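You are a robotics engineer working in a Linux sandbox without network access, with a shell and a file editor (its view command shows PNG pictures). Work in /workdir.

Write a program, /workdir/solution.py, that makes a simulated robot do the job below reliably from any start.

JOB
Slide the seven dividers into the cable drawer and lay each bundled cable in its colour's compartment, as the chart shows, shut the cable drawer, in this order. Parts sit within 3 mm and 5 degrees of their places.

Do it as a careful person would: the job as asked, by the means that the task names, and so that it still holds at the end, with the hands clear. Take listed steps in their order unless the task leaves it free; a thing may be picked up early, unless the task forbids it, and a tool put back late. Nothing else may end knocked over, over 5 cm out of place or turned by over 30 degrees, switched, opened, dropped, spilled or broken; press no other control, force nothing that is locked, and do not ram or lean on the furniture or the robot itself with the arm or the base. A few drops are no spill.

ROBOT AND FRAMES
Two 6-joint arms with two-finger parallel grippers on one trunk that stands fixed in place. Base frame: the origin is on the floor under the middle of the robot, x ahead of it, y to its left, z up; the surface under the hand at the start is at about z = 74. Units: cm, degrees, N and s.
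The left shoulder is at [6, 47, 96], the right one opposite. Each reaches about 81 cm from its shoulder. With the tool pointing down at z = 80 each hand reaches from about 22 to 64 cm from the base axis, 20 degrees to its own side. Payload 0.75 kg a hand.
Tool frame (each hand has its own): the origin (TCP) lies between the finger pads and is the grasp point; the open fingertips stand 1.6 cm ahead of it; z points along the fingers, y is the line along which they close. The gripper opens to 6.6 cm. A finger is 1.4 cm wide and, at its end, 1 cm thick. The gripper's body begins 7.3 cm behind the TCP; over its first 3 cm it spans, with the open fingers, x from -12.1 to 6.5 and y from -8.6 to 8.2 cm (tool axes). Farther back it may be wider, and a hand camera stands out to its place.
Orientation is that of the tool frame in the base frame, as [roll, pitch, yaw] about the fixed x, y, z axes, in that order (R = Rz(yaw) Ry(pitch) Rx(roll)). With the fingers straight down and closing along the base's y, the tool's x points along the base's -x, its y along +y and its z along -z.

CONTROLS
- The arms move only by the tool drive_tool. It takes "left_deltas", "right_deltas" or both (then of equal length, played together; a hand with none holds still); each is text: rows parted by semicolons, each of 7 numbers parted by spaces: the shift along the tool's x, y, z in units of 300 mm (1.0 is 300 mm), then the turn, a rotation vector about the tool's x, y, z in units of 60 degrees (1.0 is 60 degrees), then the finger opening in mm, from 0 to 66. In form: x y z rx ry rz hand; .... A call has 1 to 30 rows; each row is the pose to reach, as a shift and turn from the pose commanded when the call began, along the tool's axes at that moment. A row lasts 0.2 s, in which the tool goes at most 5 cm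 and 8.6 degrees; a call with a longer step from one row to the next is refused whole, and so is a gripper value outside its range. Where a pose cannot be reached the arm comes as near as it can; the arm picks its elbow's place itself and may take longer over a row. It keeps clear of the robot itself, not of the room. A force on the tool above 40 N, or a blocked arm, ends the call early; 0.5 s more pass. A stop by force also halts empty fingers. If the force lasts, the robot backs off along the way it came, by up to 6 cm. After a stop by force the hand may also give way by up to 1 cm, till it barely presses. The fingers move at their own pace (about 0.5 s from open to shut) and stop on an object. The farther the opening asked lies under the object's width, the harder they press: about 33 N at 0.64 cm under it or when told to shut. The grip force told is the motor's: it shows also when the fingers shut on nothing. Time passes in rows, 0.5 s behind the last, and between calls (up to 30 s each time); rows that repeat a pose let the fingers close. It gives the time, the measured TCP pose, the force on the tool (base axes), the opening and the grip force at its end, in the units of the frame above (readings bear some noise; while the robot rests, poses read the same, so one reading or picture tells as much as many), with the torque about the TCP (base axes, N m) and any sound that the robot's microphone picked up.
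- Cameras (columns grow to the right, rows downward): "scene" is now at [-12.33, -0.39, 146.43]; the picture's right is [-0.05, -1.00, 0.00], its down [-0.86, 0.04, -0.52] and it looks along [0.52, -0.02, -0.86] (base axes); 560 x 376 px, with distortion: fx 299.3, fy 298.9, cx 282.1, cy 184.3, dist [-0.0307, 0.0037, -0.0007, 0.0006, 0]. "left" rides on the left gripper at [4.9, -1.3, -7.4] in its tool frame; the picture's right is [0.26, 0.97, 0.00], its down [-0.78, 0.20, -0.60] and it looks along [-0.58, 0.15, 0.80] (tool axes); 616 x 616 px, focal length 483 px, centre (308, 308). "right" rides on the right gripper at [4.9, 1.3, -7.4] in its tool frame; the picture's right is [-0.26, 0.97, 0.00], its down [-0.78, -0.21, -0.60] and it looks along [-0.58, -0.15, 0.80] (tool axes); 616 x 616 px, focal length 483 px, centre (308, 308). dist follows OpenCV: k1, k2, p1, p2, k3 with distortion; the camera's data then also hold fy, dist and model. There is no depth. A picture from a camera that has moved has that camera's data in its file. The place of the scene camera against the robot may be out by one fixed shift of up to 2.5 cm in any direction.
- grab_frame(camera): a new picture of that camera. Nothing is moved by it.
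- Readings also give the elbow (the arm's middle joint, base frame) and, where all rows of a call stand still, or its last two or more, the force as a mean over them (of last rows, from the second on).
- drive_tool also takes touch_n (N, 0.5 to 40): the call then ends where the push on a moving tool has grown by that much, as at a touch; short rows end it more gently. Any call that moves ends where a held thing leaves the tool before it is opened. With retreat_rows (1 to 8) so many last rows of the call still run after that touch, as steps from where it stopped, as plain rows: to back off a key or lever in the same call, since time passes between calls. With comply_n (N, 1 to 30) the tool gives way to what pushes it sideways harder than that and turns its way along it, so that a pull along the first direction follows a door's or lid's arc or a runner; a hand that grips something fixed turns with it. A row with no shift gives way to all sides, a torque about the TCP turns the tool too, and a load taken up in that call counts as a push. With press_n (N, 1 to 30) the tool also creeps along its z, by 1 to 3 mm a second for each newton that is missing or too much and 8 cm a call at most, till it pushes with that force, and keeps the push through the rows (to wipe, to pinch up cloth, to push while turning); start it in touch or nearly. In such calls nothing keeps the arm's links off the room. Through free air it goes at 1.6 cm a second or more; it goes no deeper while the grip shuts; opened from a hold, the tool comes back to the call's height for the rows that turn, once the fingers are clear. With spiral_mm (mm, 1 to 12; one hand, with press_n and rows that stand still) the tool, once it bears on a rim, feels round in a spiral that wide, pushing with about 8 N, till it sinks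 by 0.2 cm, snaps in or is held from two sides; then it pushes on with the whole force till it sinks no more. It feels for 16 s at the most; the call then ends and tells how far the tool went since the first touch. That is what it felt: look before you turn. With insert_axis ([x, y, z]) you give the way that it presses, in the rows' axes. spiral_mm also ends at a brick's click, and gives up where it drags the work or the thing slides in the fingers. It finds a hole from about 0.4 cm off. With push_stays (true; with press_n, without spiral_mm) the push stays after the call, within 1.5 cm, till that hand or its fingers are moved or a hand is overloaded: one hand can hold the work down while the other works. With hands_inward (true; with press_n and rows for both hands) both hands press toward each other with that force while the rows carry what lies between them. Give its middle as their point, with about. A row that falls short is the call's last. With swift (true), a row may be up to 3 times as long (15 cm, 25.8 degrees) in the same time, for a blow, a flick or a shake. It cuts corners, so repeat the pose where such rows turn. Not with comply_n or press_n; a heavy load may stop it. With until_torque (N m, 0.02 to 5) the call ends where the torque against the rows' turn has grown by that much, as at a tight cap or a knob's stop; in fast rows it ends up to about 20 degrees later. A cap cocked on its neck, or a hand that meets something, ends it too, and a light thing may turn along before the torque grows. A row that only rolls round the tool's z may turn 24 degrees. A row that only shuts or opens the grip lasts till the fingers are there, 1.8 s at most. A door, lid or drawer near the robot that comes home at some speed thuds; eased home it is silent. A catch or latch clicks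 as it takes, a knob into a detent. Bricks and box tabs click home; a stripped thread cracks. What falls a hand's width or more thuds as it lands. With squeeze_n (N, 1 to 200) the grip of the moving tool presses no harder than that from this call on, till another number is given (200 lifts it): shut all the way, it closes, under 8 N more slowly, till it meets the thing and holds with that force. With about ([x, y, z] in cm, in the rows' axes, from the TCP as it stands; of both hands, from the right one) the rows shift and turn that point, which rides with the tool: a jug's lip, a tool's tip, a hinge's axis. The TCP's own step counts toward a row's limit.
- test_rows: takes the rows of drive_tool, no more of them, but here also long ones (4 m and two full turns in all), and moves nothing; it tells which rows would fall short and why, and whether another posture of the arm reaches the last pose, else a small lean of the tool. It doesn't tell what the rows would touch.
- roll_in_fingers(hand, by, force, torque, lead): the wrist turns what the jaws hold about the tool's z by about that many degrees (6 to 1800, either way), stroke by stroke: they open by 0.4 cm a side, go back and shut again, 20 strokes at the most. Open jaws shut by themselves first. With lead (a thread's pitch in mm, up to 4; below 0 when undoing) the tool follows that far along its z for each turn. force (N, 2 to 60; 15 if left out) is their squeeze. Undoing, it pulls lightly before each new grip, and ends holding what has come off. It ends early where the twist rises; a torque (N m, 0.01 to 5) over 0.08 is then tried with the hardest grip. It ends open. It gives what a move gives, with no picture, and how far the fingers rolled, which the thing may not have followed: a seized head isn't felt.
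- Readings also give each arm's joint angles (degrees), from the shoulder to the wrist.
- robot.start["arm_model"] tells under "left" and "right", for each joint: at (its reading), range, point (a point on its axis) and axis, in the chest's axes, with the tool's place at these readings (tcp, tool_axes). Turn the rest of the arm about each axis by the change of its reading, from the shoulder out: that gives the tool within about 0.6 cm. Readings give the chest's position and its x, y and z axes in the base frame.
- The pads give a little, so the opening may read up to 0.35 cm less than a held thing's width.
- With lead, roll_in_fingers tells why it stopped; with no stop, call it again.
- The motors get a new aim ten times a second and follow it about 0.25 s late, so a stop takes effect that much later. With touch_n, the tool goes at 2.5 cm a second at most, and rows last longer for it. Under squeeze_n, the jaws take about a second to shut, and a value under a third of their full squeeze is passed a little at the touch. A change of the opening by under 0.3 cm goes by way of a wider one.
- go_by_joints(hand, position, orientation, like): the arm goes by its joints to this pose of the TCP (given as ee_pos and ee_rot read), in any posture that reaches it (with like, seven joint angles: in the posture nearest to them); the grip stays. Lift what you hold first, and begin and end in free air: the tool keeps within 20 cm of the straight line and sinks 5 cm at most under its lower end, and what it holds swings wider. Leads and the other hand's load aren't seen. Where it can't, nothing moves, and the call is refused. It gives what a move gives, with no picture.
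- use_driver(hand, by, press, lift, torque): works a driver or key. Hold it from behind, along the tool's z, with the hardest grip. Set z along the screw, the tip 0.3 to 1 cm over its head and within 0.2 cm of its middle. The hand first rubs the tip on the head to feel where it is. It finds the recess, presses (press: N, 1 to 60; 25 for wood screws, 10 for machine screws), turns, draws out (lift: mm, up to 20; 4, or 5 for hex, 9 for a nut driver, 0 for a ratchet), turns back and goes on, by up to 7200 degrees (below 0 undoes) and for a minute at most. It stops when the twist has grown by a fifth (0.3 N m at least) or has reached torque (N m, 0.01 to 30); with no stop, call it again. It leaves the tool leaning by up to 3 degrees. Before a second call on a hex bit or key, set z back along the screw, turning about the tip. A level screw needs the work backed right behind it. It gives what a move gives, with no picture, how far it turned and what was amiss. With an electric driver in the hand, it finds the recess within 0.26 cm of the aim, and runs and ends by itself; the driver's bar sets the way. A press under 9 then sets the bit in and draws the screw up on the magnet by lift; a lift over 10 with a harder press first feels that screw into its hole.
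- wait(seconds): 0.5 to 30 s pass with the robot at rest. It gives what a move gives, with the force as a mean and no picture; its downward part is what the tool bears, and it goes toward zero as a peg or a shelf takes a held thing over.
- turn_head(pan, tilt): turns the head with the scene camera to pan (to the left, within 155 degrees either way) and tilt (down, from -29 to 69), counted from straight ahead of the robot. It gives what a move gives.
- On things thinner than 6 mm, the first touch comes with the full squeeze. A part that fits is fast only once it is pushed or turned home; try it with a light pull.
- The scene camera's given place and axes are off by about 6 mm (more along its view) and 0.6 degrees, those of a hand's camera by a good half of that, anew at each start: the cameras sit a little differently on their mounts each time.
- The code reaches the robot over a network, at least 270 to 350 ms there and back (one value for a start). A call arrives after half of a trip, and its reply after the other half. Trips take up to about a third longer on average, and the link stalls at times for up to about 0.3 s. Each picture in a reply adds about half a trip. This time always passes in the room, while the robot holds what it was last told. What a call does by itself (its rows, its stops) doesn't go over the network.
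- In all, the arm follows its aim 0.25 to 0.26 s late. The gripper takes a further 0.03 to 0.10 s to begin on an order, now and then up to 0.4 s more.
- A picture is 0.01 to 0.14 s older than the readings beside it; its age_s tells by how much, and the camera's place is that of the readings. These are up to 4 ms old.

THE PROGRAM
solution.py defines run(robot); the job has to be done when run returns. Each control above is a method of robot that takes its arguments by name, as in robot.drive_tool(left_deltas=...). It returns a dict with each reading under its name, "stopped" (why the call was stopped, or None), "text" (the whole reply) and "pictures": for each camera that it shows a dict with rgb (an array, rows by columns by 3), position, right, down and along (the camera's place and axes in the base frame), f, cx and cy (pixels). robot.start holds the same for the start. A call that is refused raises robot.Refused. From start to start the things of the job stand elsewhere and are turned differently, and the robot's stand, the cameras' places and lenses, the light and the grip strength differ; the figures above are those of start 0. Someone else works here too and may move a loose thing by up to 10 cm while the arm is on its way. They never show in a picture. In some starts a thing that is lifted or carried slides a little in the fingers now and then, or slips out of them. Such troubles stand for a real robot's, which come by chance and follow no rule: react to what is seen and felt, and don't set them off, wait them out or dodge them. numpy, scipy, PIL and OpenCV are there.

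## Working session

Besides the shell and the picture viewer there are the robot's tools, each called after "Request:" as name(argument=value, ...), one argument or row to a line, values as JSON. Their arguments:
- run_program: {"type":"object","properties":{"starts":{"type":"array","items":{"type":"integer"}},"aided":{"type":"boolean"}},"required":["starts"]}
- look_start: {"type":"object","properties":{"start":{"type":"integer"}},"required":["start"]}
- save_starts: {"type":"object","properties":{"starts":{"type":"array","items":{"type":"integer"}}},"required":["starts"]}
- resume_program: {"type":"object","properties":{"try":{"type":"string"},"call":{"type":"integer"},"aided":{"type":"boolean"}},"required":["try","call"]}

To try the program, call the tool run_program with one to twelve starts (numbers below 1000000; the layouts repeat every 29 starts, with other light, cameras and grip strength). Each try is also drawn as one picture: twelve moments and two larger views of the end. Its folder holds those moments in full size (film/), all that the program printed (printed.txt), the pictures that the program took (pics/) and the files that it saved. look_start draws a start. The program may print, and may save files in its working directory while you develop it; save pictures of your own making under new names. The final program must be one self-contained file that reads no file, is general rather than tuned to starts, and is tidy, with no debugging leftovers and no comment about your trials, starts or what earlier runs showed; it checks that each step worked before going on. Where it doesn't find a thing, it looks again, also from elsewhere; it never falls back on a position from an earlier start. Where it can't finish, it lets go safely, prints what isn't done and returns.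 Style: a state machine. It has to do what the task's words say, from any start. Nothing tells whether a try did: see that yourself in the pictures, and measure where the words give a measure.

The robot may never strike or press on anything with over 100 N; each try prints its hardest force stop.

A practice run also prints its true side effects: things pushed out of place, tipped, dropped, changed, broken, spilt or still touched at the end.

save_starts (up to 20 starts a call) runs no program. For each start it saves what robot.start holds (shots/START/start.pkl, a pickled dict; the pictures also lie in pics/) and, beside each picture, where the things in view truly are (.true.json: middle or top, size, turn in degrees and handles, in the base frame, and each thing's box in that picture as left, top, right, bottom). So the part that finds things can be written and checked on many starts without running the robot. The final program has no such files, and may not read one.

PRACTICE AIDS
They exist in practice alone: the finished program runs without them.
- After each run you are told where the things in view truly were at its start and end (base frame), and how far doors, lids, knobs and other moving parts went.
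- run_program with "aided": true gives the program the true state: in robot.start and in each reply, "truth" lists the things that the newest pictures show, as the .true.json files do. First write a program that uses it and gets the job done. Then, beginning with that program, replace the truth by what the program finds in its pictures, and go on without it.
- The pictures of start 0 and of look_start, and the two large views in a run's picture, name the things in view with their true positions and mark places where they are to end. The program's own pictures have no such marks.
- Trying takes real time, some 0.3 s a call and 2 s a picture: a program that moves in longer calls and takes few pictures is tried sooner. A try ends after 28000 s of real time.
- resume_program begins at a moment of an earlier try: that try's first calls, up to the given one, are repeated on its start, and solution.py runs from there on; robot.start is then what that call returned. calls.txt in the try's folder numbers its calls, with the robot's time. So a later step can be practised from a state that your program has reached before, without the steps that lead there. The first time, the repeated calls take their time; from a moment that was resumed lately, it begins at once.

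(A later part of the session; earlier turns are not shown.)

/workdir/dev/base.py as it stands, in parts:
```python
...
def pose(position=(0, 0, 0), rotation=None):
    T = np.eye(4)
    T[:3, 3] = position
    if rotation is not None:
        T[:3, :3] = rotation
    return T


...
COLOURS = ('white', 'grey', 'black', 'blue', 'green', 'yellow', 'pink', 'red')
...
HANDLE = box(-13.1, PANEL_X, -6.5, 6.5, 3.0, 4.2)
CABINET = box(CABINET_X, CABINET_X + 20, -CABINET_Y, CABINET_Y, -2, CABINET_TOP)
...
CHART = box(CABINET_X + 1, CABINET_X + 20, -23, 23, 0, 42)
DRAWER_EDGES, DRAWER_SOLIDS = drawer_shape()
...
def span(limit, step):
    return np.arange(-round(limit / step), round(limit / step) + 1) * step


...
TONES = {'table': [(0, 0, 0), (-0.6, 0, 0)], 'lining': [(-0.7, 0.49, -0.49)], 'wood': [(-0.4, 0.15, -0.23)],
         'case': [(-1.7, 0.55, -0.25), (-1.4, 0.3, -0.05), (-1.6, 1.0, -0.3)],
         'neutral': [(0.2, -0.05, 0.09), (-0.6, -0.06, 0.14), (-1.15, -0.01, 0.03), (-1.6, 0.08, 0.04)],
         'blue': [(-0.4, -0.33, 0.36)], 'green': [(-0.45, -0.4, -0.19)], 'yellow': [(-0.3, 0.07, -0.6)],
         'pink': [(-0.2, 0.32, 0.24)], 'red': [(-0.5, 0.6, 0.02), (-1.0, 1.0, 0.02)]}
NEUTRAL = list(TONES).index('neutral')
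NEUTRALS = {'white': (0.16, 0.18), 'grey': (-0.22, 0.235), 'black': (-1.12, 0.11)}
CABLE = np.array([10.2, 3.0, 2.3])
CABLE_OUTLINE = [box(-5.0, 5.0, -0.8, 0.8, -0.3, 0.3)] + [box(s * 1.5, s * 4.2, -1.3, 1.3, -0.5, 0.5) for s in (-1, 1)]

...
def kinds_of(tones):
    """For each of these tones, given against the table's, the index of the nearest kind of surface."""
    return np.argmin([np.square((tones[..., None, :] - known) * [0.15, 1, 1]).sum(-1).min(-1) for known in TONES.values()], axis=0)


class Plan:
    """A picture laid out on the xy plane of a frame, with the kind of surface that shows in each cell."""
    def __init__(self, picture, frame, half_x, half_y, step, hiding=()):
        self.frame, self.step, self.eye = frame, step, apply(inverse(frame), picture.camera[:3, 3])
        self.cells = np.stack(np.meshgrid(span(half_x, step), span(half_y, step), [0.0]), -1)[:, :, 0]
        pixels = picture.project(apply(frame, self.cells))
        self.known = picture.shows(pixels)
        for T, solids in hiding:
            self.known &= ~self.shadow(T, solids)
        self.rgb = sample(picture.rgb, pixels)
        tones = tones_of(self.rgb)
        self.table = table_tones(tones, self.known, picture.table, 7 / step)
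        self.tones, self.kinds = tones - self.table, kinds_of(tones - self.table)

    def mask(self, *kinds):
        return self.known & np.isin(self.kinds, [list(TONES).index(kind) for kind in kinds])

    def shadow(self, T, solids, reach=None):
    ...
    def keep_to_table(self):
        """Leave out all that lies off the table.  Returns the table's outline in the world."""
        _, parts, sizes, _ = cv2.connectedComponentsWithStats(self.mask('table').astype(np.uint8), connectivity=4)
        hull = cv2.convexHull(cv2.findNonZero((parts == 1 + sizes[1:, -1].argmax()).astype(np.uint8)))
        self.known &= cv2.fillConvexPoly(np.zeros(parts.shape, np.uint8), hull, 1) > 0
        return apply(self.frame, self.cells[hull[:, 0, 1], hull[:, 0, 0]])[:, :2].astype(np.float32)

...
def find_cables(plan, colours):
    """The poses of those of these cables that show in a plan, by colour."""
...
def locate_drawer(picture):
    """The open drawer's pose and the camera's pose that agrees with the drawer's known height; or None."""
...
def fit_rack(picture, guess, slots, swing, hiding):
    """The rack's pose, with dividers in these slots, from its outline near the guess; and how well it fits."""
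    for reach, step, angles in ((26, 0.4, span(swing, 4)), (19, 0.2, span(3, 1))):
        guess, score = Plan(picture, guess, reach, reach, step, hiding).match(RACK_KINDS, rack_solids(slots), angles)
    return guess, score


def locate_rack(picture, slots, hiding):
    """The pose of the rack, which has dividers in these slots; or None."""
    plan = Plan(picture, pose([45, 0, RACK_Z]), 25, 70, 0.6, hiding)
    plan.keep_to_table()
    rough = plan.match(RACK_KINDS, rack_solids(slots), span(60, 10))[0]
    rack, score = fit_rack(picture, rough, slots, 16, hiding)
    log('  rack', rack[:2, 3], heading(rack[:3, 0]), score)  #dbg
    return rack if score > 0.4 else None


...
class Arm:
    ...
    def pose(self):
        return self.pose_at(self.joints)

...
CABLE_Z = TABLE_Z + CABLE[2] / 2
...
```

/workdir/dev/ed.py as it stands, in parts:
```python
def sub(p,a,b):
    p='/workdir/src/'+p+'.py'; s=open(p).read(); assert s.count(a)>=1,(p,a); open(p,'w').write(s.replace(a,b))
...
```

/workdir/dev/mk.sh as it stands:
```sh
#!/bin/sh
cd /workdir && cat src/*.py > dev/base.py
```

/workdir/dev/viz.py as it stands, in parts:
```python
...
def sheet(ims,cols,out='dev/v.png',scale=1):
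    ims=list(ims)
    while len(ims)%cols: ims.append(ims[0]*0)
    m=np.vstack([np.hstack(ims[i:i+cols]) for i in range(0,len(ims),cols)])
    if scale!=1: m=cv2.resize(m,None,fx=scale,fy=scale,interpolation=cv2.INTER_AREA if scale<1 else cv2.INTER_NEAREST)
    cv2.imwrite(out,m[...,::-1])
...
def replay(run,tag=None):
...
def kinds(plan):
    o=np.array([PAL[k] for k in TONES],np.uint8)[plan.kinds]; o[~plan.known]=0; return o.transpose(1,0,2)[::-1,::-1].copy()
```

View /workdir/dev/v.png

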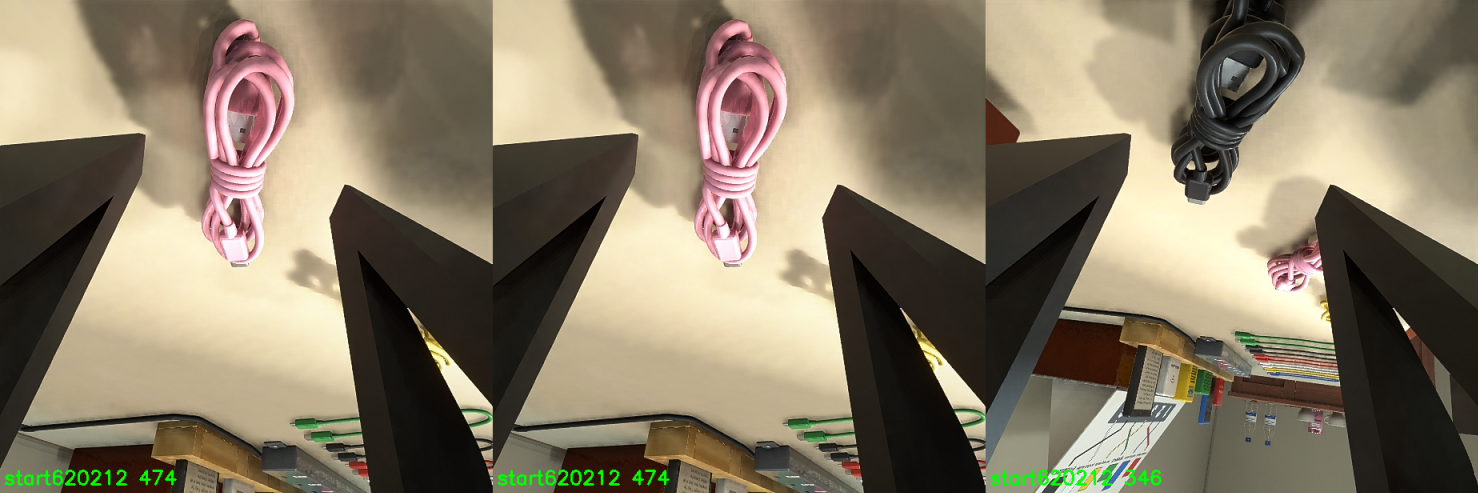

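```bash
cd /workdir && cat dev/ed.py; cat > /tmp/e.py <<'E'
import sys; sys.path.insert(0,'dev')
from ed import *
sub('f_z_colour','''        self.tones, self.kinds = tones - self.table, kinds_of(tones - self.table)
''','''        self.tones, self.kinds = tones - self.table, kinds_of(tones - self.table)
        glaring = self.rgb.max(-1) > GLARE
        vivid = kinds_of(self.tones[glaring] * [1, WASHED_OUT, WASHED_OUT])
        self.kinds[glaring] = np.where(vivid > NEUTRAL, vivid, self.kinds[glaring])
''')
sub('f_z_colour','''NEUTRAL = list(TONES).index('neutral')
''','''NEUTRAL = list(TONES).index('neutral')
# Above this brightness a cable's colour shows so many times paler than it is.
GLARE, WASHED_OUT = 225, 1.8
''')
sub('f_zz_scene','''    for reach, step, angles in ((26, 0.4, span(swing, 4)), (19, 0.2, span(3, 1))):''','''    for reach, step, angles in ((26, 0.4, span(swing, 4)), (22, 0.3, span(8, 2)), (19, 0.2, span(2, 1))):''')
sub('f_zz_scene','''fit_rack(picture, rough, slots, 16, hiding)''','''fit_rack(picture, pose(rough[:3, 3]), slots, 60, hiding)''')
E
python3 /tmp/e.py; sh dev/mk.sh; cat > dev/t_g.py <<'E'
import sys; sys.path.insert(0,'/workdir/dev')
from viz import *
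L=[]
base.log=lambda *a:L.append(a)
ims=[]
def rgbv(plan): return np.clip(plan.rgb,0,255).astype(np.uint8).transpose(1,0,2)[::-1,::-1].copy()
P=[a[0] for t,a,k in replay('046_start620212','scene')]
D,_=locate_drawer(P[0]); furn=[(D,DRAWER_SOLIDS+[HANDLE]),(D,[CABINET,CHART])]
for k in (0,1,5,6,7,8,12,20,-1,-2,-3,-4):
    p=P[k]; L.clear()
    plan=Plan(p,pose([46,0,CABLE_Z]),27,68,0.3,furn); plan.keep_to_table()
    if k in (0,7,-1): ims+= [rgbv(plan),kinds(plan)]
    f=find_cables(plan,list(COLOURS) if k in (0,1) else ['yellow','pink'])
    print(k,[(a[1],a[2].round(1).tolist(),a[3],float(a[4].round(2))) for a in L if a[0]=='  cable' and a[1] in ('yellow','pink')])
sheet(ims,2,scale=1.7)
E
python3 dev/t_g.py
```

```text
def sub(p,a,b):
    p='/workdir/src/'+p+'.py'; s=open(p).read(); assert s.count(a)>=1,(p,a); open(p,'w').write(s.replace(a,b))
def block(p,a,b,new):
    p='/workdir/src/'+p+'.py'; s=open(p).read(); i=s.index(a); j=len(s) if b is None else s.index(b,i); open(p,'w').write(s[:i]+new+s[j:])
0 [('yellow', [31.3, 41.7], 108, 0.18000000715255737), ('pink', [34.0, 27.3], 54, 0.5600000023841858)]
1 [('yellow', [31.6, 43.2], 108, 0.20000000298023224), ('pink', [34.3, 27.3], 54, 0.5799999833106995)]
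5 [('yellow', [32.2, 43.2], 108, 0.4000000059604645), ('pink', [34.9, 27.9], 54, 0.5899999737739563)]
6 [('yellow', [31.6, 44.7], 102, 0.4300000071525574), ('pink', [34.3, 27.3], 54, 0.6399999856948853)]
7 [('yellow', [32.5, 43.2], 108, 0.5099999904632568), ('pink', [35.2, 27.9], 54, 0.7699999809265137)]
8 [('yellow', [31.6, 43.2], 102, 0.36000001430511475), ('pink', [34.3, 27.6], 54, 0.7900000214576721)]
12 [('yellow', [31.3, 44.4], 102, 0.41999998688697815), ('pink', [34.3, 27.6], 54, 0.550000011920929)]
20 [('yellow', [31.6, 43.5], 108, 0.3199999928474426), ('pink', [34.3, 27.3], 54, 0.5600000023841858)]
-1 [('yellow', [31.9, 43.5], 102, 0.36000001430511475), ('pink', [20.2, -10.8], 84, 0.0)]
-2 [('yellow', [31.6, 42.9], 102, 0.23000000417232513), ('pink', [72.7, -20.7], 60, 0.0)]
-3 [('yellow', [32.2, 43.5], 108, 0.33000001311302185), ('pink', [72.7, -7.2], 84, 0.0)]
-4 [('yellow', [31.9, 43.2], 108, 0.28999999165534973), ('pink', [71.5, -20.4], 168, 0.0)]
```

View /workdir/dev/v.png

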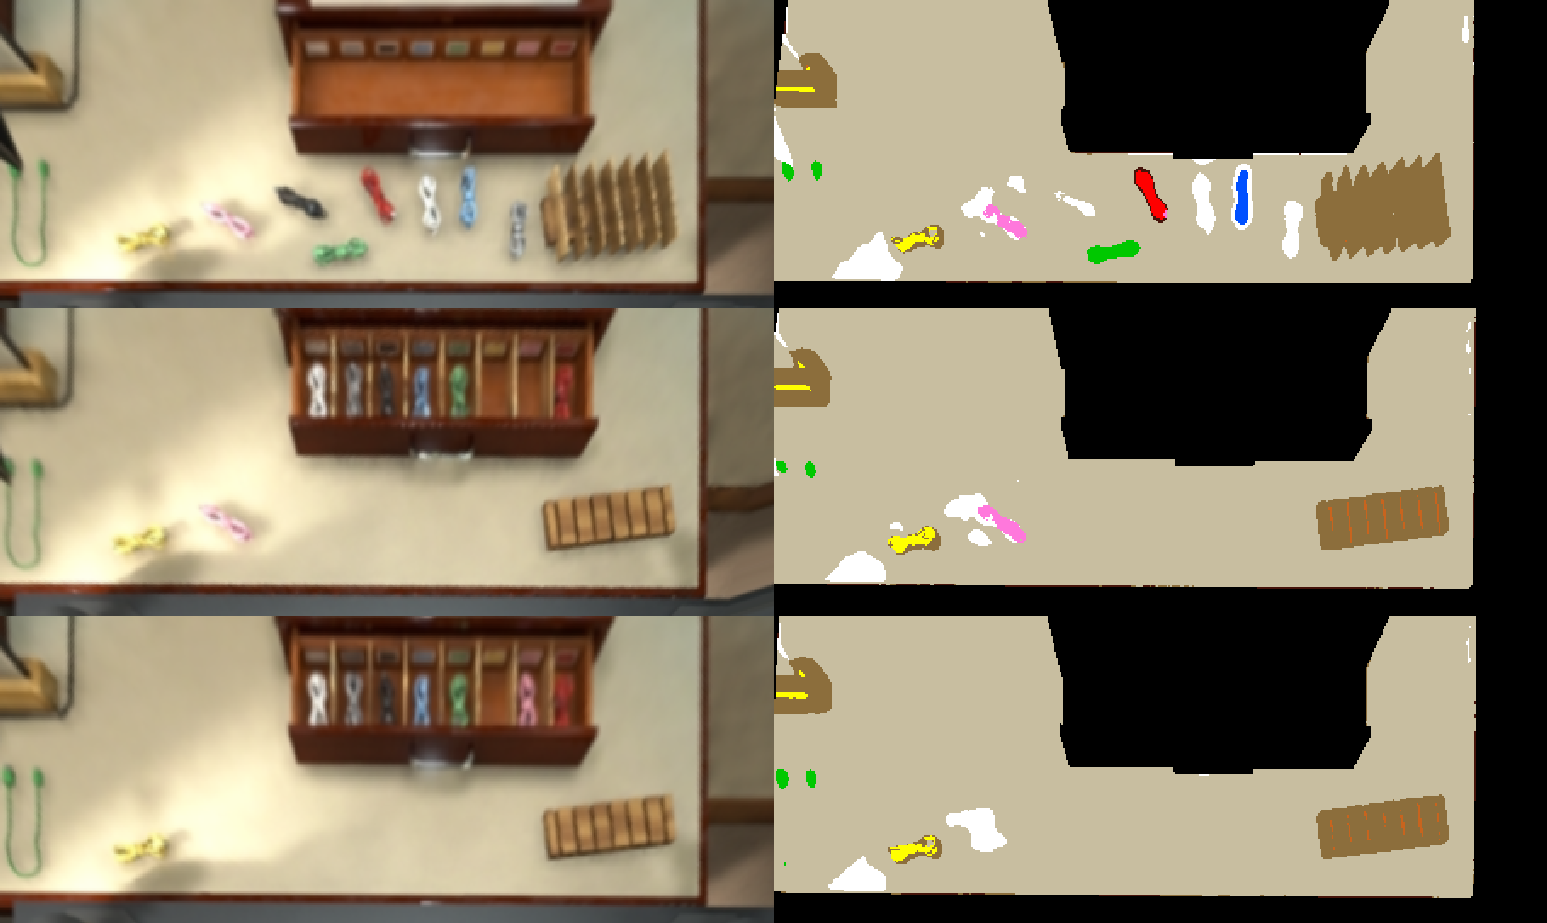

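```bash
cd /workdir && cat > /tmp/e.py <<'E'
import sys; sys.path.insert(0,'dev')
from ed import *
sub('f_z_colour','''        glaring = self.rgb.max(-1) > GLARE
        vivid = kinds_of(self.tones[glaring] * [1, WASHED_OUT, WASHED_OUT])
        self.kinds[glaring] = np.where(vivid > NEUTRAL, vivid, self.kinds[glaring])
''','''        glaring = cv2.dilate(self.rgb[..., 0], np.ones((1 + 2 * round(1 / step),) * 2)) > GLARE
        vivid = kinds_of(self.tones[glaring] * [1, WASHED_OUT, WASHED_OUT])
        self.kinds[glaring] = np.where(np.isin(vivid, PALE), vivid, self.kinds[glaring])
''')
sub('f_z_colour','''NEUTRAL = list(TONES).index('neutral')
# Above this brightness a cable's colour shows so many times paler than it is.
GLARE, WASHED_OUT = 225, 1.8
''','''NEUTRAL, *PALE = map(list(TONES).index, ('neutral', 'yellow', 'pink'))
# Where the light is this strong, the pale colours show so many times weaker than they are.
GLARE, WASHED_OUT = 238, 1.8
''')
E
python3 /tmp/e.py; sh dev/mk.sh; python3 dev/t_g.py; cat src/h_dividers.py | sed -n 1,140p
```

```text
0 [('yellow', [31.3, 41.7], 108, 0.5299999713897705), ('pink', [34.3, 27.6], 54, 0.6800000071525574)]
1 [('yellow', [31.9, 42.9], 108, 0.5199999809265137), ('pink', [34.9, 27.9], 54, 0.7099999785423279)]
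5 [('yellow', [31.9, 43.2], 102, 0.6499999761581421), ('pink', [34.9, 27.6], 54, 0.6600000262260437)]
6 [('yellow', [31.6, 43.8], 102, 0.6399999856948853), ('pink', [34.6, 27.6], 54, 0.7599999904632568)]
7 [('yellow', [31.9, 43.8], 102, 0.7099999785423279), ('pink', [35.2, 27.9], 54, 0.8299999833106995)]
8 [('yellow', [31.3, 44.1], 102, 0.5899999737739563), ('pink', [34.6, 27.9], 54, 0.8500000238418579)]
12 [('yellow', [31.3, 44.1], 102, 0.6499999761581421), ('pink', [34.6, 27.9], 54, 0.6700000166893005)]
20 [('yellow', [31.6, 43.2], 108, 0.5799999833106995), ('pink', [34.6, 27.6], 54, 0.6700000166893005)]
-1 [('yellow', [31.9, 43.5], 102, 0.6700000166893005), ('pink', [20.2, -10.8], 84, 0.0)]
-2 [('yellow', [31.3, 44.1], 102, 0.5199999809265137), ('pink', [20.2, 54.3], 48, 0.009999999776482582)]
-3 [('yellow', [32.2, 43.2], 108, 0.699999988079071), ('pink', [72.7, -7.2], 84, 0.0)]
-4 [('yellow', [31.9, 43.2], 108, 0.6100000143051147), ('pink', [71.5, -20.4], 168, 0.0)]
# ------------------------------------------------------------------ handling dividers

def face_grip(from_end, lean, depth):
    """A hand's pose on a divider's faces: over its top edge, leaning back over its near end."""
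    return pose([from_end - DIVIDER[0] / 2, 0, DIVIDER[2] / 2 - depth], attitude(0, lean))


def cross_grips(divider):
    """Poses of the hand astride a divider that lies or leans, with the fingertips just above its lower edge."""
    along = divider[:3, 0]
    aside = np.cross([0, 0, 1], along) / np.hypot(*along[:2])
    level_frame = pose(rotation=divider[:3, :3].T @ np.c_[along, aside, np.cross(along, aside)])
    height = 0.5 - abs(level_frame[2, 2]) * DIVIDER[2] / 2
    places = itertools.product((8, 0, 20, 32), (-3, -1.5, -5.3, 0)) if abs(level_frame[2, 2]) < 0.8 else ()
    return [level_frame @ pose([x, 0, height], attitude(0, lean)) for lean, x in places]


FITTING_GRIPS = (face_grip(5.0, 40, 1.2), face_grip(4.7, 45, 0.85), face_grip(5.6, 36, 1.2))
REACHING_GRIPS = (face_grip(3.8, 49, 0.85), face_grip(3.0, 54, 0.85))
PLAIN_GRIPS = [face_grip(3.5, lean, depth) for depth in (1.2, 0.7) for lean in (28, 18, 38, 8)]
DIVIDER_FEET = np.array([[-1, 0, -1], [1, 0, -1]]) * DIVIDER / 2
STAND_OFF = pose([0, 0, -2.3])
STRAIGHT_UP = np.array([[0, 0, 1.4], [0, 0, 5]])
END_FOR_END = pose(rotation=turn('z', 180))
FLIPS = [np.eye(4)] + [pose(rotation=turn(axis, 180)) for axis in 'zxy']

WIDE_SEARCH = pose_grid(span(1.2, 0.3), span(1.2, 0.3), span(1.2, 0.3), [0], span(3, 3), span(3, 3))
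CLOSE_SEARCH = pose_grid([0], span(0.7, 0.05), span(0.2, 0.2), span(2, 2), [0], span(2, 1))
HELD_SEARCH = pose_grid(span(0.5, 0.1), [0], span(0.5, 0.1), span(1.5, 0.75), span(6, 1.5), [0])
ROLLED_SEARCH = pose_grid(span(0.8, 0.4), [0], span(1.2, 0.2), span(32, 4), span(9, 3), [0])
SLIPPED_SEARCH = pose_grid(span(1.6, 0.2), [0], span(1.6, 0.2), span(1.5, 1.5), span(26, 2), [0])


def width_in(grip):
    """How wide a divider is between the fingers of this grip."""
    return np.abs(grip[:3, 1]) @ DIVIDER


def opening_for(grip):
    return width_in(grip) + 1.4


def in_groove(groove, x=0.0, z=0.0):
    """A divider's pose in the drawer's frame, with its far end a trifle low."""
    return pose([x, groove_y(groove), z + DIVIDER[2] / 2], turn('y', 0.6))


def deepest(groove, held):
    """How near to the floor a divider that is held so gets before the hand meets the drawer's front."""
    front = Room()
    front.put('front', np.eye(4), [FRONT_PANEL, HANDLE])
    hand = apply(inverse(held), hand_points(DIVIDER[1]))
    return next((z for z in np.arange(0, 1.6, 0.1) if front.clearance(apply(in_groove(groove, 0, z), hand)) > -0.2), 1.6)


def fitting_posture(arm, drawer, groove, held, elbow):
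    """The posture above a groove from which the arm, its elbow bent this much, can lower a divider into it; or None."""
    places = ((-1.2, 7.2), (0.2, 6.1), (0, deepest(groove, held)))
    goals = [drawer @ in_groove(groove, x, z) @ inverse(held) for x, z in places]
    return arm.posture_for(goals, -0.3, elbow, gap=DIVIDER[1], load=NOTHING, ignore=('dividers',))


def suits_fitting(held):
    """Whether a divider that is held so leaves the camera a good view of its groove."""
    hand = inverse(held)
    return any(abs(hand[0, 3] - grip[0, 3]) < 1.0 and abs(hand[2, 3] - 0.95) < 0.75 and
               np.linalg.norm(to_vector(held @ grip)[3:]) < 8 for grip in FITTING_GRIPS + REACHING_GRIPS)


def crowded(arm, divider, grip, ignore=()):
    """Whether something else stands between the open fingers of this grip."""
    jaw = np.linspace([0, -0.5, 0], [0, 0.5, 0], 20) * opening_for(grip) - [0, 0, 1]
    return arm.room.clearance(apply(divider @ grip, jaw), ('stray', 'given', *COLOURS, *ignore)) < 0


def taking_posture(arm, divider, grip, way=(), ignore=()):
    """The posture from which the arm can look at a divider, take it with this grip and go this way with it; or None."""
    goals = [divider @ grip @ STAND_OFF, divider @ grip, *(shifted(divider @ grip, shift) for shift in way)]
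    if crowded(arm, divider, grip, ['rack']):
        return None
    return arm.posture_for(goals, 0.2, gap=opening_for(grip), load=NOTHING, ignore=ignore)


def side_view(arm, divider, attempt=0):
    """A posture from which the hand's camera sees a divider's face: its left one, or the upper one if it is tilted."""
    side = -1 if divider[2, 1] < -0.2 else 1
    angles = itertools.product(np.roll([30, 20, 10], -attempt), np.roll([35, 25, 50, 65], -2 * attempt))
    attitudes = [divider[:3, :3] @ attitude(-11 * arm.sign - side * swing, lean) for lean, swing in angles]
    return arm.viewpoint(apply(divider, [-1, 0, 0]), attitudes)


def sight_divider(arm, guess, search, spread):
    divider, fit = fit_divider(arm.look(), guess, search, spread)
    log('  take', arm.robot.n, to_vector(inverse(guess) @ divider), fit.count, round(fit.share, 2), 'true', true_offset(arm, divider))  #dbg
    if fit.count < 100 or fit.share < 0.5:
        raise Setback('no divider is where it was expected')
    return divider


def pinch(arm, divider, grip):
    """Line up on a divider by sight and close on its faces.  Returns its pose in the hand."""
    arm.settle(divider @ grip @ STAND_OFF, 0.45, 2)
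    divider = sight_divider(arm, divider, CLOSE_SEARCH, [0.05, 1, 0.1, 1, 0.2, 1.5])
    arm.move(divider @ grip @ STAND_OFF, divider @ grip, step=0.6)
    arm.settle(divider @ grip, 0.2, 2)
    log('   hand', to_vector(inverse(divider @ grip) @ arm.pose))  #dbg
    arm.grip(SHUT)
    return from_vector(to_vector(inverse(arm.pose) @ divider @ grip) * [1, 0, 1, 0, 1, 0]) @ inverse(grip)


def straddle(arm, divider, grip):
    """Feel for what a divider lies on and close on its edges, which may tip it up.  Returns its pose in the hand."""
    arm.move(divider @ grip, step=0.6, touching=True)
    arm.move(shifted(divider @ grip, [0, 0, -1.1]), step=0.2, touching=True)
    log('   hand', to_vector(inverse(divider @ grip) @ arm.pose), arm.force)  #dbg
    arm.move(arm.pose, touching=True)
    arm.grip(SHUT)
    held = pose(to_vector(inverse(arm.pose) @ divider @ grip)[:3] * [1, 0, 1]) @ inverse(grip)
    if arm.gap < width_in(grip) - 0.6:
        slope = np.degrees(np.arccos([abs(grip[2, 1]), max(arm.gap - 0.3, 0) / DIVIDER[2]]))
        rise = np.diff(np.sin(np.radians(slope)))[0] * DIVIDER[2] / 2
        tipping = np.sign(divider[2, 1] * divider[2, 2]) * (slope[1] - slope[0])
        held = pose(rise * arm.pose[2, :3]) @ held @ pose(rotation=turn('x', -tipping))
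    return held


def keep_higher(arm, held):
    """Slide up along two dividers that stand face to face in the fingers, and close on the one that stands higher."""
    divider = arm.pose @ held
    arm.grip(arm.gap + 0.6)
    arm.move(shifted(arm.pose, [0, 0, RACK_Z + DIVIDER[2] / 2 + 0.3 - arm.pose[2, 3]]), step=0.3, touching=True)
    arm.grip(SHUT)
    return inverse(arm.pose) @ divider


def take_divider(arm, divider, grip, q):
    """From this posture, take hold of a divider whose place is known fairly well."""
    arm.travel(q, opening_for(grip))
    by_edges = width_in(grip) > 1
    held = (straddle if by_edges else pinch)(arm, divider, grip)
```

```bash
cd /workdir && sed -n 95,341p src/g_arm.py
```

```text
            v = to_vector(inverse(T) @ goal)
            count = int(np.ceil(max(np.linalg.norm(v[:3]) / step, np.linalg.norm(v[3:]) / 5, 0.1)))
            for k in range(1, count + 1):
                path.append(self.next_posture(blend(T, goal, k / count), path[-1], leeway))
                if path[-1] is None:
                    return None
            T = goal
        return path[1:]

    def sweep(self, corners):
        """Postures along straight lines in joint space, near enough to each other to be rows of a call."""
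        path = [corners[0]]
        for start, end in zip(corners, corners[1:]):
            count = 1 + int(np.abs(end - start).max() / 7)
            while True:
                leg = np.linspace(start, end, count + 1)
                poses = [forward(self.side, q) @ TCP for q in leg]
                steps = np.array([to_vector(inverse(A) @ B) for A, B in zip(poses, poses[1:])]).reshape(-1, 2, 3)
                excess = (np.linalg.norm(steps, axis=2) / [3.6, 6.8]).max()
                if excess <= 1:
                    break
                count = 1 + int(count * excess)
            path += list(leg[1:])
        return path[1:]

    def clearance(self, path, gap=None, load=None, ignore=()):
        """For each posture, the room that is left around the arm, the hand and what it carries."""
        hand = np.concatenate([hand_points(self.gap if gap is None else gap), self.load if load is None else load])
        joints = np.array([elbow_and_wrist(self.side, q) for q in path]) + self.shift
        forearm = joints[:, :1] + np.linspace(0, 1, 8)[:, None] * (joints[:, 1:] - joints[:, :1])
        return np.minimum(self.room.clearance(np.array([apply(self.pose_at(q), hand) for q in path]), ignore),
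                          self.room.clearance(forearm, ignore) - LINK_RADIUS)

    def posture_for(self, goals, margin=0.0, elbow=STRETCHED, **shape):
        """The handiest posture at the first goal from which the arm gets through the others, or None."""
        for q in sorted(self.postures(goals[0]), key=lambda q: abs(q[3]) + 0.3 * abs(q[5])):
            path = self.line(q, goals)
            if path and min(p[2] for p in path) > elbow and self.clearance(path, **shape).min() > margin:
                return q
        return None

    def strain(self, T):
        """How near this pose brings the arm to being stretched, folded, twisted or straight in the wrist."""
        return min((max(0, 35 - abs(q[4])) / 8 + max(0, 55 - q[2], q[2] - 135) / 15 + abs(q[3]) / 90 + abs(q[5]) / 180
                    for q in self.postures(T)), default=np.inf)

    def viewpoint(self, target, attitudes, distance=24.0):
        """A posture, in the first of the attitudes that is free, with the target in sight clear of the fingers."""
        for R in attitudes:
            q = self.posture_for([pose(target - R @ apply(self.mount, np.array([0, -0.25, 1]) * distance), R)], 2.0, gap=OPEN)
            if q is not None:
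                return q
        return None

    def raised(self, q, height):
        """The posture that holds the hand higher by this much; if that twists the wrist, one that raises the wrist."""
        lifted = sorted(self.postures(shifted(self.pose_at(q), [0, 0, height])), key=lambda other: np.abs(other - q).max())
        if not lifted:
            return q + [0, -height, 0, 0, 0, 0]
        return lifted[0] if np.abs(lifted[0] - q).max() < 45 else np.r_[lifted[0][:3], q[3:]]

    def detours(self, start, goal, tries):
        """Lists of postures to go by, the plainest first."""
        yield []
        for height in (4, 7, 12):
            up, over, down = (self.raised(q, height) for q in (start, (start + goal) / 2, goal))
            yield from ([over], [up], [down], [up, down])
        up, down = self.raised(start, 4), self.raised(goal, 4)
        for spread in np.linspace(0.3, 1.5, tries):
            middle = (start + goal) / 2 + [0, -8, 0, 0, 0, 0] + self.random.normal(0, [15, 15, 15, 25, 25, 25]) * spread
            middle = np.clip(middle, JOINT_LOW + 1, JOINT_HIGH - 1)
            yield [up, middle, down] if self.random.random() < 0.6 else [middle]

    def keeps_clear(self, path, margin, slope):
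        """Whether a path keeps this margin, which narrows with this slope to the room that there is at its ends."""
        steps = np.diff([forward(self.side, q)[:3, 3] for q in path], axis=0)
        gone, room = np.r_[0, np.linalg.norm(steps, axis=1).cumsum()], self.clearance(path)
        narrowed = np.minimum(room[0] + slope * gone, room[-1] + slope * (gone[-1] - gone)) - 0.25
        return (room > np.minimum(margin, narrowed)).all()

    def free_paths(self, goal):
        """Paths to this posture, those with the widest margin first."""
        for margin, slope, tries in ((3.0, 0.4, 20), (1.8, 0.2, 60), (0.7, 0.03, 150)):
            for vias in self.detours(self.joints, goal, tries):
                rows = np.array([self.joints, *self.sweep([self.joints, *vias, goal])])
                finer = np.r_[np.linspace(rows[:-1], rows[1:], 3, endpoint=False, axis=1).reshape(-1, 6), [goal]]
                if all(map(in_range, vias)) and all(self.keeps_clear(path, margin, slope) for path in (rows, finer)):
                    log('    route', margin, len(vias), len(rows), self.clearance(rows[[0, -1]])) if margin < 3 else None  #dbg
                    yield list(rows[1:])

    def swing(self, path):
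        """How far a path swings the hand's load back towards the robot, or high above the table."""
        x, _, z = np.array([(self.pose_at(q) @ self.held)[:3, 3] for q in path]).T
        return max(0, min(x[0], x[-1], 33) - x.min() - 2) + max(0, z.max() - max(z[0], z[-1], 102) - 2) / 2

    def route(self, goal):
        """A free path to this posture; with a load, one that swings it as little as can be found."""
        options = []
        for path in itertools.islice(self.free_paths(goal), 20):
            options.append((0 if self.held is None else self.swing(path), path))
            if options[-1][0] == 0:
                break
        if not options:
            raise Setback(f'the {self.side} arm finds no free way')
        return min(options, key=lambda option: option[0])[1]

    # Moving

    def lag(self, q, sense):
        """How far gravity and friction leave each joint from its aim when it moves in this sense."""
        upper = UPPER_ARM * np.sin(np.radians(q[1] + ELBOW_OFFSET)) / 30
        weight = forward(self.side, q) @ [0, 0, -13, 1]
        fore = (weight[:3] - SHOULDERS[self.side]) @ turn('z', q[0])[:, 0] / 30 - upper
        load = 0.78 * upper + 0.57 * fore
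        wrist = [forward(self.side, q)[2, 2] - forward(self.side, q + np.eye(6)[j])[2, 2] for j in (3, 4)]
        sag = np.array([0, load, 0.37, 31 * wrist[0], 33 * wrist[1], 0])
        friction = np.array([0.15, 0.36 + 0.38 * abs(load), 0.36, 0.1, 0.13, 0.07])
        return sag - sense * friction + self.bias[(sense > 0).astype(int), range(6)]

    def drive(self, aims, opening=None, **options):
        """Send the aims as rows.  Returns whether they ran to their end."""
        self.opening = self.opening if opening is None else opening
        aims = subdivided([self.aim] + aims)
        for first in range(0, len(aims), 30):
            batch = aims[first:first + 30]
            rows = [to_vector(inverse(self.aim @ TCP) @ T @ TCP) / np.repeat([30, 60], 3) for T in batch]
            text = ';'.join(' '.join(f'{x:.6f}' for x in row) + f' {10 * self.opening:.1f}' for row in rows)
            reply = self.robot.drive_tool(**{f'{self.side}_deltas': text}, **options)
            self.take(reply)
            self.stopped = reply['stopped']
            finished = not self.stopped and 'out of reach' not in reply['text']
            self.aim, self.adrift = (batch[-1], self.adrift) if finished else (self.read, True)
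            if self.held is not None and (self.gap < 0.1 or 'left the tool' in str(self.stopped)):
                raise Setback(f'the {self.side} hand lost what it held')
            if not finished:
                return False
        return True

    def anchor(self):
        """Give the arm its aim outright.  Rows count from the last aim, which a call that ends early leaves in doubt."""
        T, self.adrift = self.aim @ TCP, False
        angles = Rotation.from_matrix(T[:3, :3]).as_euler('xyz', degrees=True)
        like = np.insert(self.joints * JOINT_SIGNS[self.side], 2, 0)
        try:
            self.take(self.robot.go_by_joints(hand=self.side, position=T[:3, 3].tolist(), orientation=angles.tolist(),
                                              like=like.tolist()))
        except self.robot.Refused:
            self.adrift = True
        log('   anchored', self.robot.n, self.adrift, self.joints - np.delete(like, 2) * JOINT_SIGNS[self.side])  #dbg

    def follow(self, path, opening=None, touching=False, **options):
        """Drive through the postures, allowing for the joints' lag."""
        aims, turning = [], self.joints
        start = self.joints  #dbg
        for q in path:
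            moving = np.abs(q - turning) > [0.05, 0.1, 0.1, 0.15, 0.15, 0.15]
            self.sense, turning = np.where(moving, np.sign(q - turning), self.sense), np.where(moving, q, turning)
            aims.append(forward(self.side, q - self.lag(q, self.sense)))
        finished = self.drive(aims + aims[-1:], opening, **options)
        dump('follow', self.side, np.array(path), start, self.joints, self.sense, self.bias.copy(), touching, finished, np.array([q - self.lag(q, self.sense) for q in path[-1:]]))  #dbg
        error = self.joints - path[-1]
        if finished and not touching and (path[-1][2] > 45 or abs(error[2]) < 2.5):
            self.bias[(self.sense > 0).astype(int), range(6)] += np.clip(error, -0.6, 0.6) * np.repeat([0.6, 0.25], 3)
            self.bias = np.clip(self.bias, -MOST_BIAS, MOST_BIAS)
        return finished

    def move(self, *goals, step=2.0, touching=False, **options):
        """Go in straight lines through the goals; only a move that is meant to touch may end early."""
        path = self.line(self.joints, goals, step, leeway=4)
        if path is None:
            raise Setback(f'the {self.side} arm cannot get there')
        if not self.follow(path, touching=touching, **options) and not touching:
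            raise Setback(f'the {self.side} arm was stopped')

    def settle(self, goal, within=0.2, tries=3):
        """Correct until the fingertips are within this distance of the goal."""
        for _ in range(tries):
            if np.linalg.norm(self.pose[:3, 3] - goal[:3, 3]) > within:
                self.move(goal)

    def gain_room(self):
        """In a tight place, go up a little if that gives more room."""
        path = self.line(self.joints, [shifted(self.pose, [0, 0, 3])], 1.0) or []
        room = self.clearance([self.joints, *path])
        if room[0] < 1.5 and room.min() > room[0] - 0.2 and room[-1] > room[0] + 0.4:
            self.follow(path, touching=True)

    def travel(self, q, opening=None):
        """Go through free air to this posture."""
        if q is None:
            raise Setback(f'the {self.side} arm cannot get there')
        self.gain_room()
        for _ in range(2):
            finished = self.follow(self.route(q) + [q], opening)
            if finished and (np.abs(self.joints - q) < [5, 6, 10, 30, 8, 30]).all():
                if self.adrift and q[2] > 55 and abs(q[4]) > 25:
                    self.anchor()
                return
            log('   travel off', self.joints, q)  #dbg
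            if self.stopped:
                break
        raise Setback(f'the {self.side} arm was held up on its way')

    def rise(self, height):
        """Go straight up, as far towards this height as the arm can."""
        for part in (1, 0.6, 0.3):
            path = self.line(self.joints, [shifted(self.pose, [0, 0, part * height])], 1.0)
            if path:
                self.follow(path, touching=True)
                return

    def back_out(self):
        """Go up, but first back if the hand or its load is under something."""
        way = self.room.way_out(apply(self.pose, np.r_[hand_points(self.gap), self.load]), ('table', 'stray', *COLOURS))
        path = None if way is None or way[1, 0] == 0 else self.line(self.joints, [shifted(self.pose, way[1])], 1.0)
        if path:
            self.follow(path, touching=True)
        self.rise(5)

    def park(self):
        """Stand by the arm's own shoulder, clear of the other arm and of the head's view."""
        T = pose([22, 45 * self.sign, 104], attitude())
        if np.linalg.norm(self.pose[:3, 3] - T[:3, 3]) > 6:
            self.travel(self.posture_for([T], load=NOTHING))

    def grip(self, opening, **options):
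        self.drive([self.aim] * 3, opening, **options)

    def hold(self, held, solid):
        """Note that a thing of this shape sits in the hand with this pose."""
        self.held, self.load = from_vector(to_vector(held)), apply(held, box_points(solid, 2.5))

    def let_go(self, opening):
        self.held, self.load = None, NOTHING
        self.grip(opening)


def subdivided(poses):
    """The poses after the first, with more put in wherever a step is too long for one row."""
    rows = []
    for A, B in zip(poses, poses[1:]):
        step = to_vector(inverse(A @ TCP) @ B @ TCP)
        count = 1 + int(max(np.linalg.norm(step[:3]) / 4.8, np.linalg.norm(step[3:]) / 8.3))
        rows += [blend(A, B, k / count) for k in range(1, count + 1)]
    return rows
```

```bash
cd /workdir && sed -n 1,60p src/g_arm.py; grep -h "!!" runs/04[456]*/log.txt | sed -E 's/[0-9.]+/N/g' | cut -c1-110 | sort | uniq -c | sort -rn | head -12
```

```text
# ------------------------------------------------------------------ the arms

OPEN, SHUT = 6.6, 0.0
TCP = pose([0, 0, -TCP_TO_TIP])
TIP_OFFSET = pose([0.4, 0, -0.1])
NOTHING = np.zeros((0, 3))
STRETCHED = 27
MOST_BIAS = np.array([0.6, 1.8, 1.3, 0.8, 0.8, 0.8])


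class Setback(Exception):
    """A step did not work as meant; the state machine decides what to do about it."""


class Arm:
    """One arm.  Its poses are in the world frame, once it has been calibrated against the drawer."""

    def __init__(self, robot, side, room):
        self.robot, self.side, self.room, self.sign = robot, side, room, 1 if side == 'left' else -1
        self.take(robot.start)
        first = robot.start.get('pictures', {}).get(side) or robot.grab_frame(camera=side)['pictures'][side]
        self.read_mount = inverse(forward(side, self.joints)) @ Picture(first).camera
        self.mount = inverse(TIP_OFFSET) @ self.read_mount
        self.offsets, self.shift, self.table_tone = np.zeros(6), np.zeros(3), USUAL_TABLE
        self.aim, self.adrift = forward(side, self.joints), False
        self.sense, self.bias = np.zeros(6), np.zeros((2, 6))
        self.opening, self.load, self.held, self.stopped = OPEN, NOTHING, None, None
        self.random = np.random.default_rng(0)

    def take(self, reply):
        """Note the readings of a reply."""
        self.gap = reply[f'{self.side}_finger_gap']
        self.force = np.array(reply[f'{self.side}_force'])
        self.joints = np.delete(reply[f'{self.side}_joint angles'], 2) * JOINT_SIGNS[self.side]
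        rotation = Rotation.from_euler('xyz', reply[f'{self.side}_ee_rot'], degrees=True).as_matrix()
        self.read = pose(reply[f'{self.side}_ee_pos'], rotation) @ inverse(TCP)
        self.refine_joints(self.read)

    def refine_joints(self, read):
        finer = nearest_posture(self.side, read, self.joints)
        if finer is not None and np.abs(finer - self.joints).max() < 2:
            self.joints = finer

    def pose_at(self, q):
        return shifted(forward(self.side, q + self.offsets), self.shift) @ TIP_OFFSET

    @property
    def pose(self):
        return self.pose_at(self.joints)

    def postures(self, T):
        found = postures(self.side, shifted(T @ inverse(TIP_OFFSET), -self.shift))
        return [q - self.offsets for q in found if in_range(q - self.offsets)]

    def look(self, fingers=(-1, 1)):
        picture = Picture(self.robot.grab_frame(camera=self.side)['pictures'][self.side])
        self.refine_joints(picture.camera @ inverse(self.read_mount))
        picture.joints, picture.camera, picture.table = self.joints, self.pose @ self.mount, self.table_tone
        picture.mask_fingers(self.mount, self.gap, fingers)
        return picture
     14    !! N drive_tool None ["right hand out of reach, approached as far as the arm can: row N (row N: the arm can
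      8    !! N drive_tool stopped in row N (left hand): the force on the tool passed its limit at N N (the readings a
      8    !! N drive_tool None ["left hand out of reach, approached as far as the arm can: row N (row N: the arm can'
      2    !! N drive_tool stopped in row N (right hand): the held thing left the tool; the commanded pose is now the 
      2    !! N drive_tool stopped in row N (left hand): the held thing left the tool; the commanded pose is now the m
      2    !! N drive_tool None ["left hand out of reach, approached as far as the arm can: row N (row N: the arm woul
```

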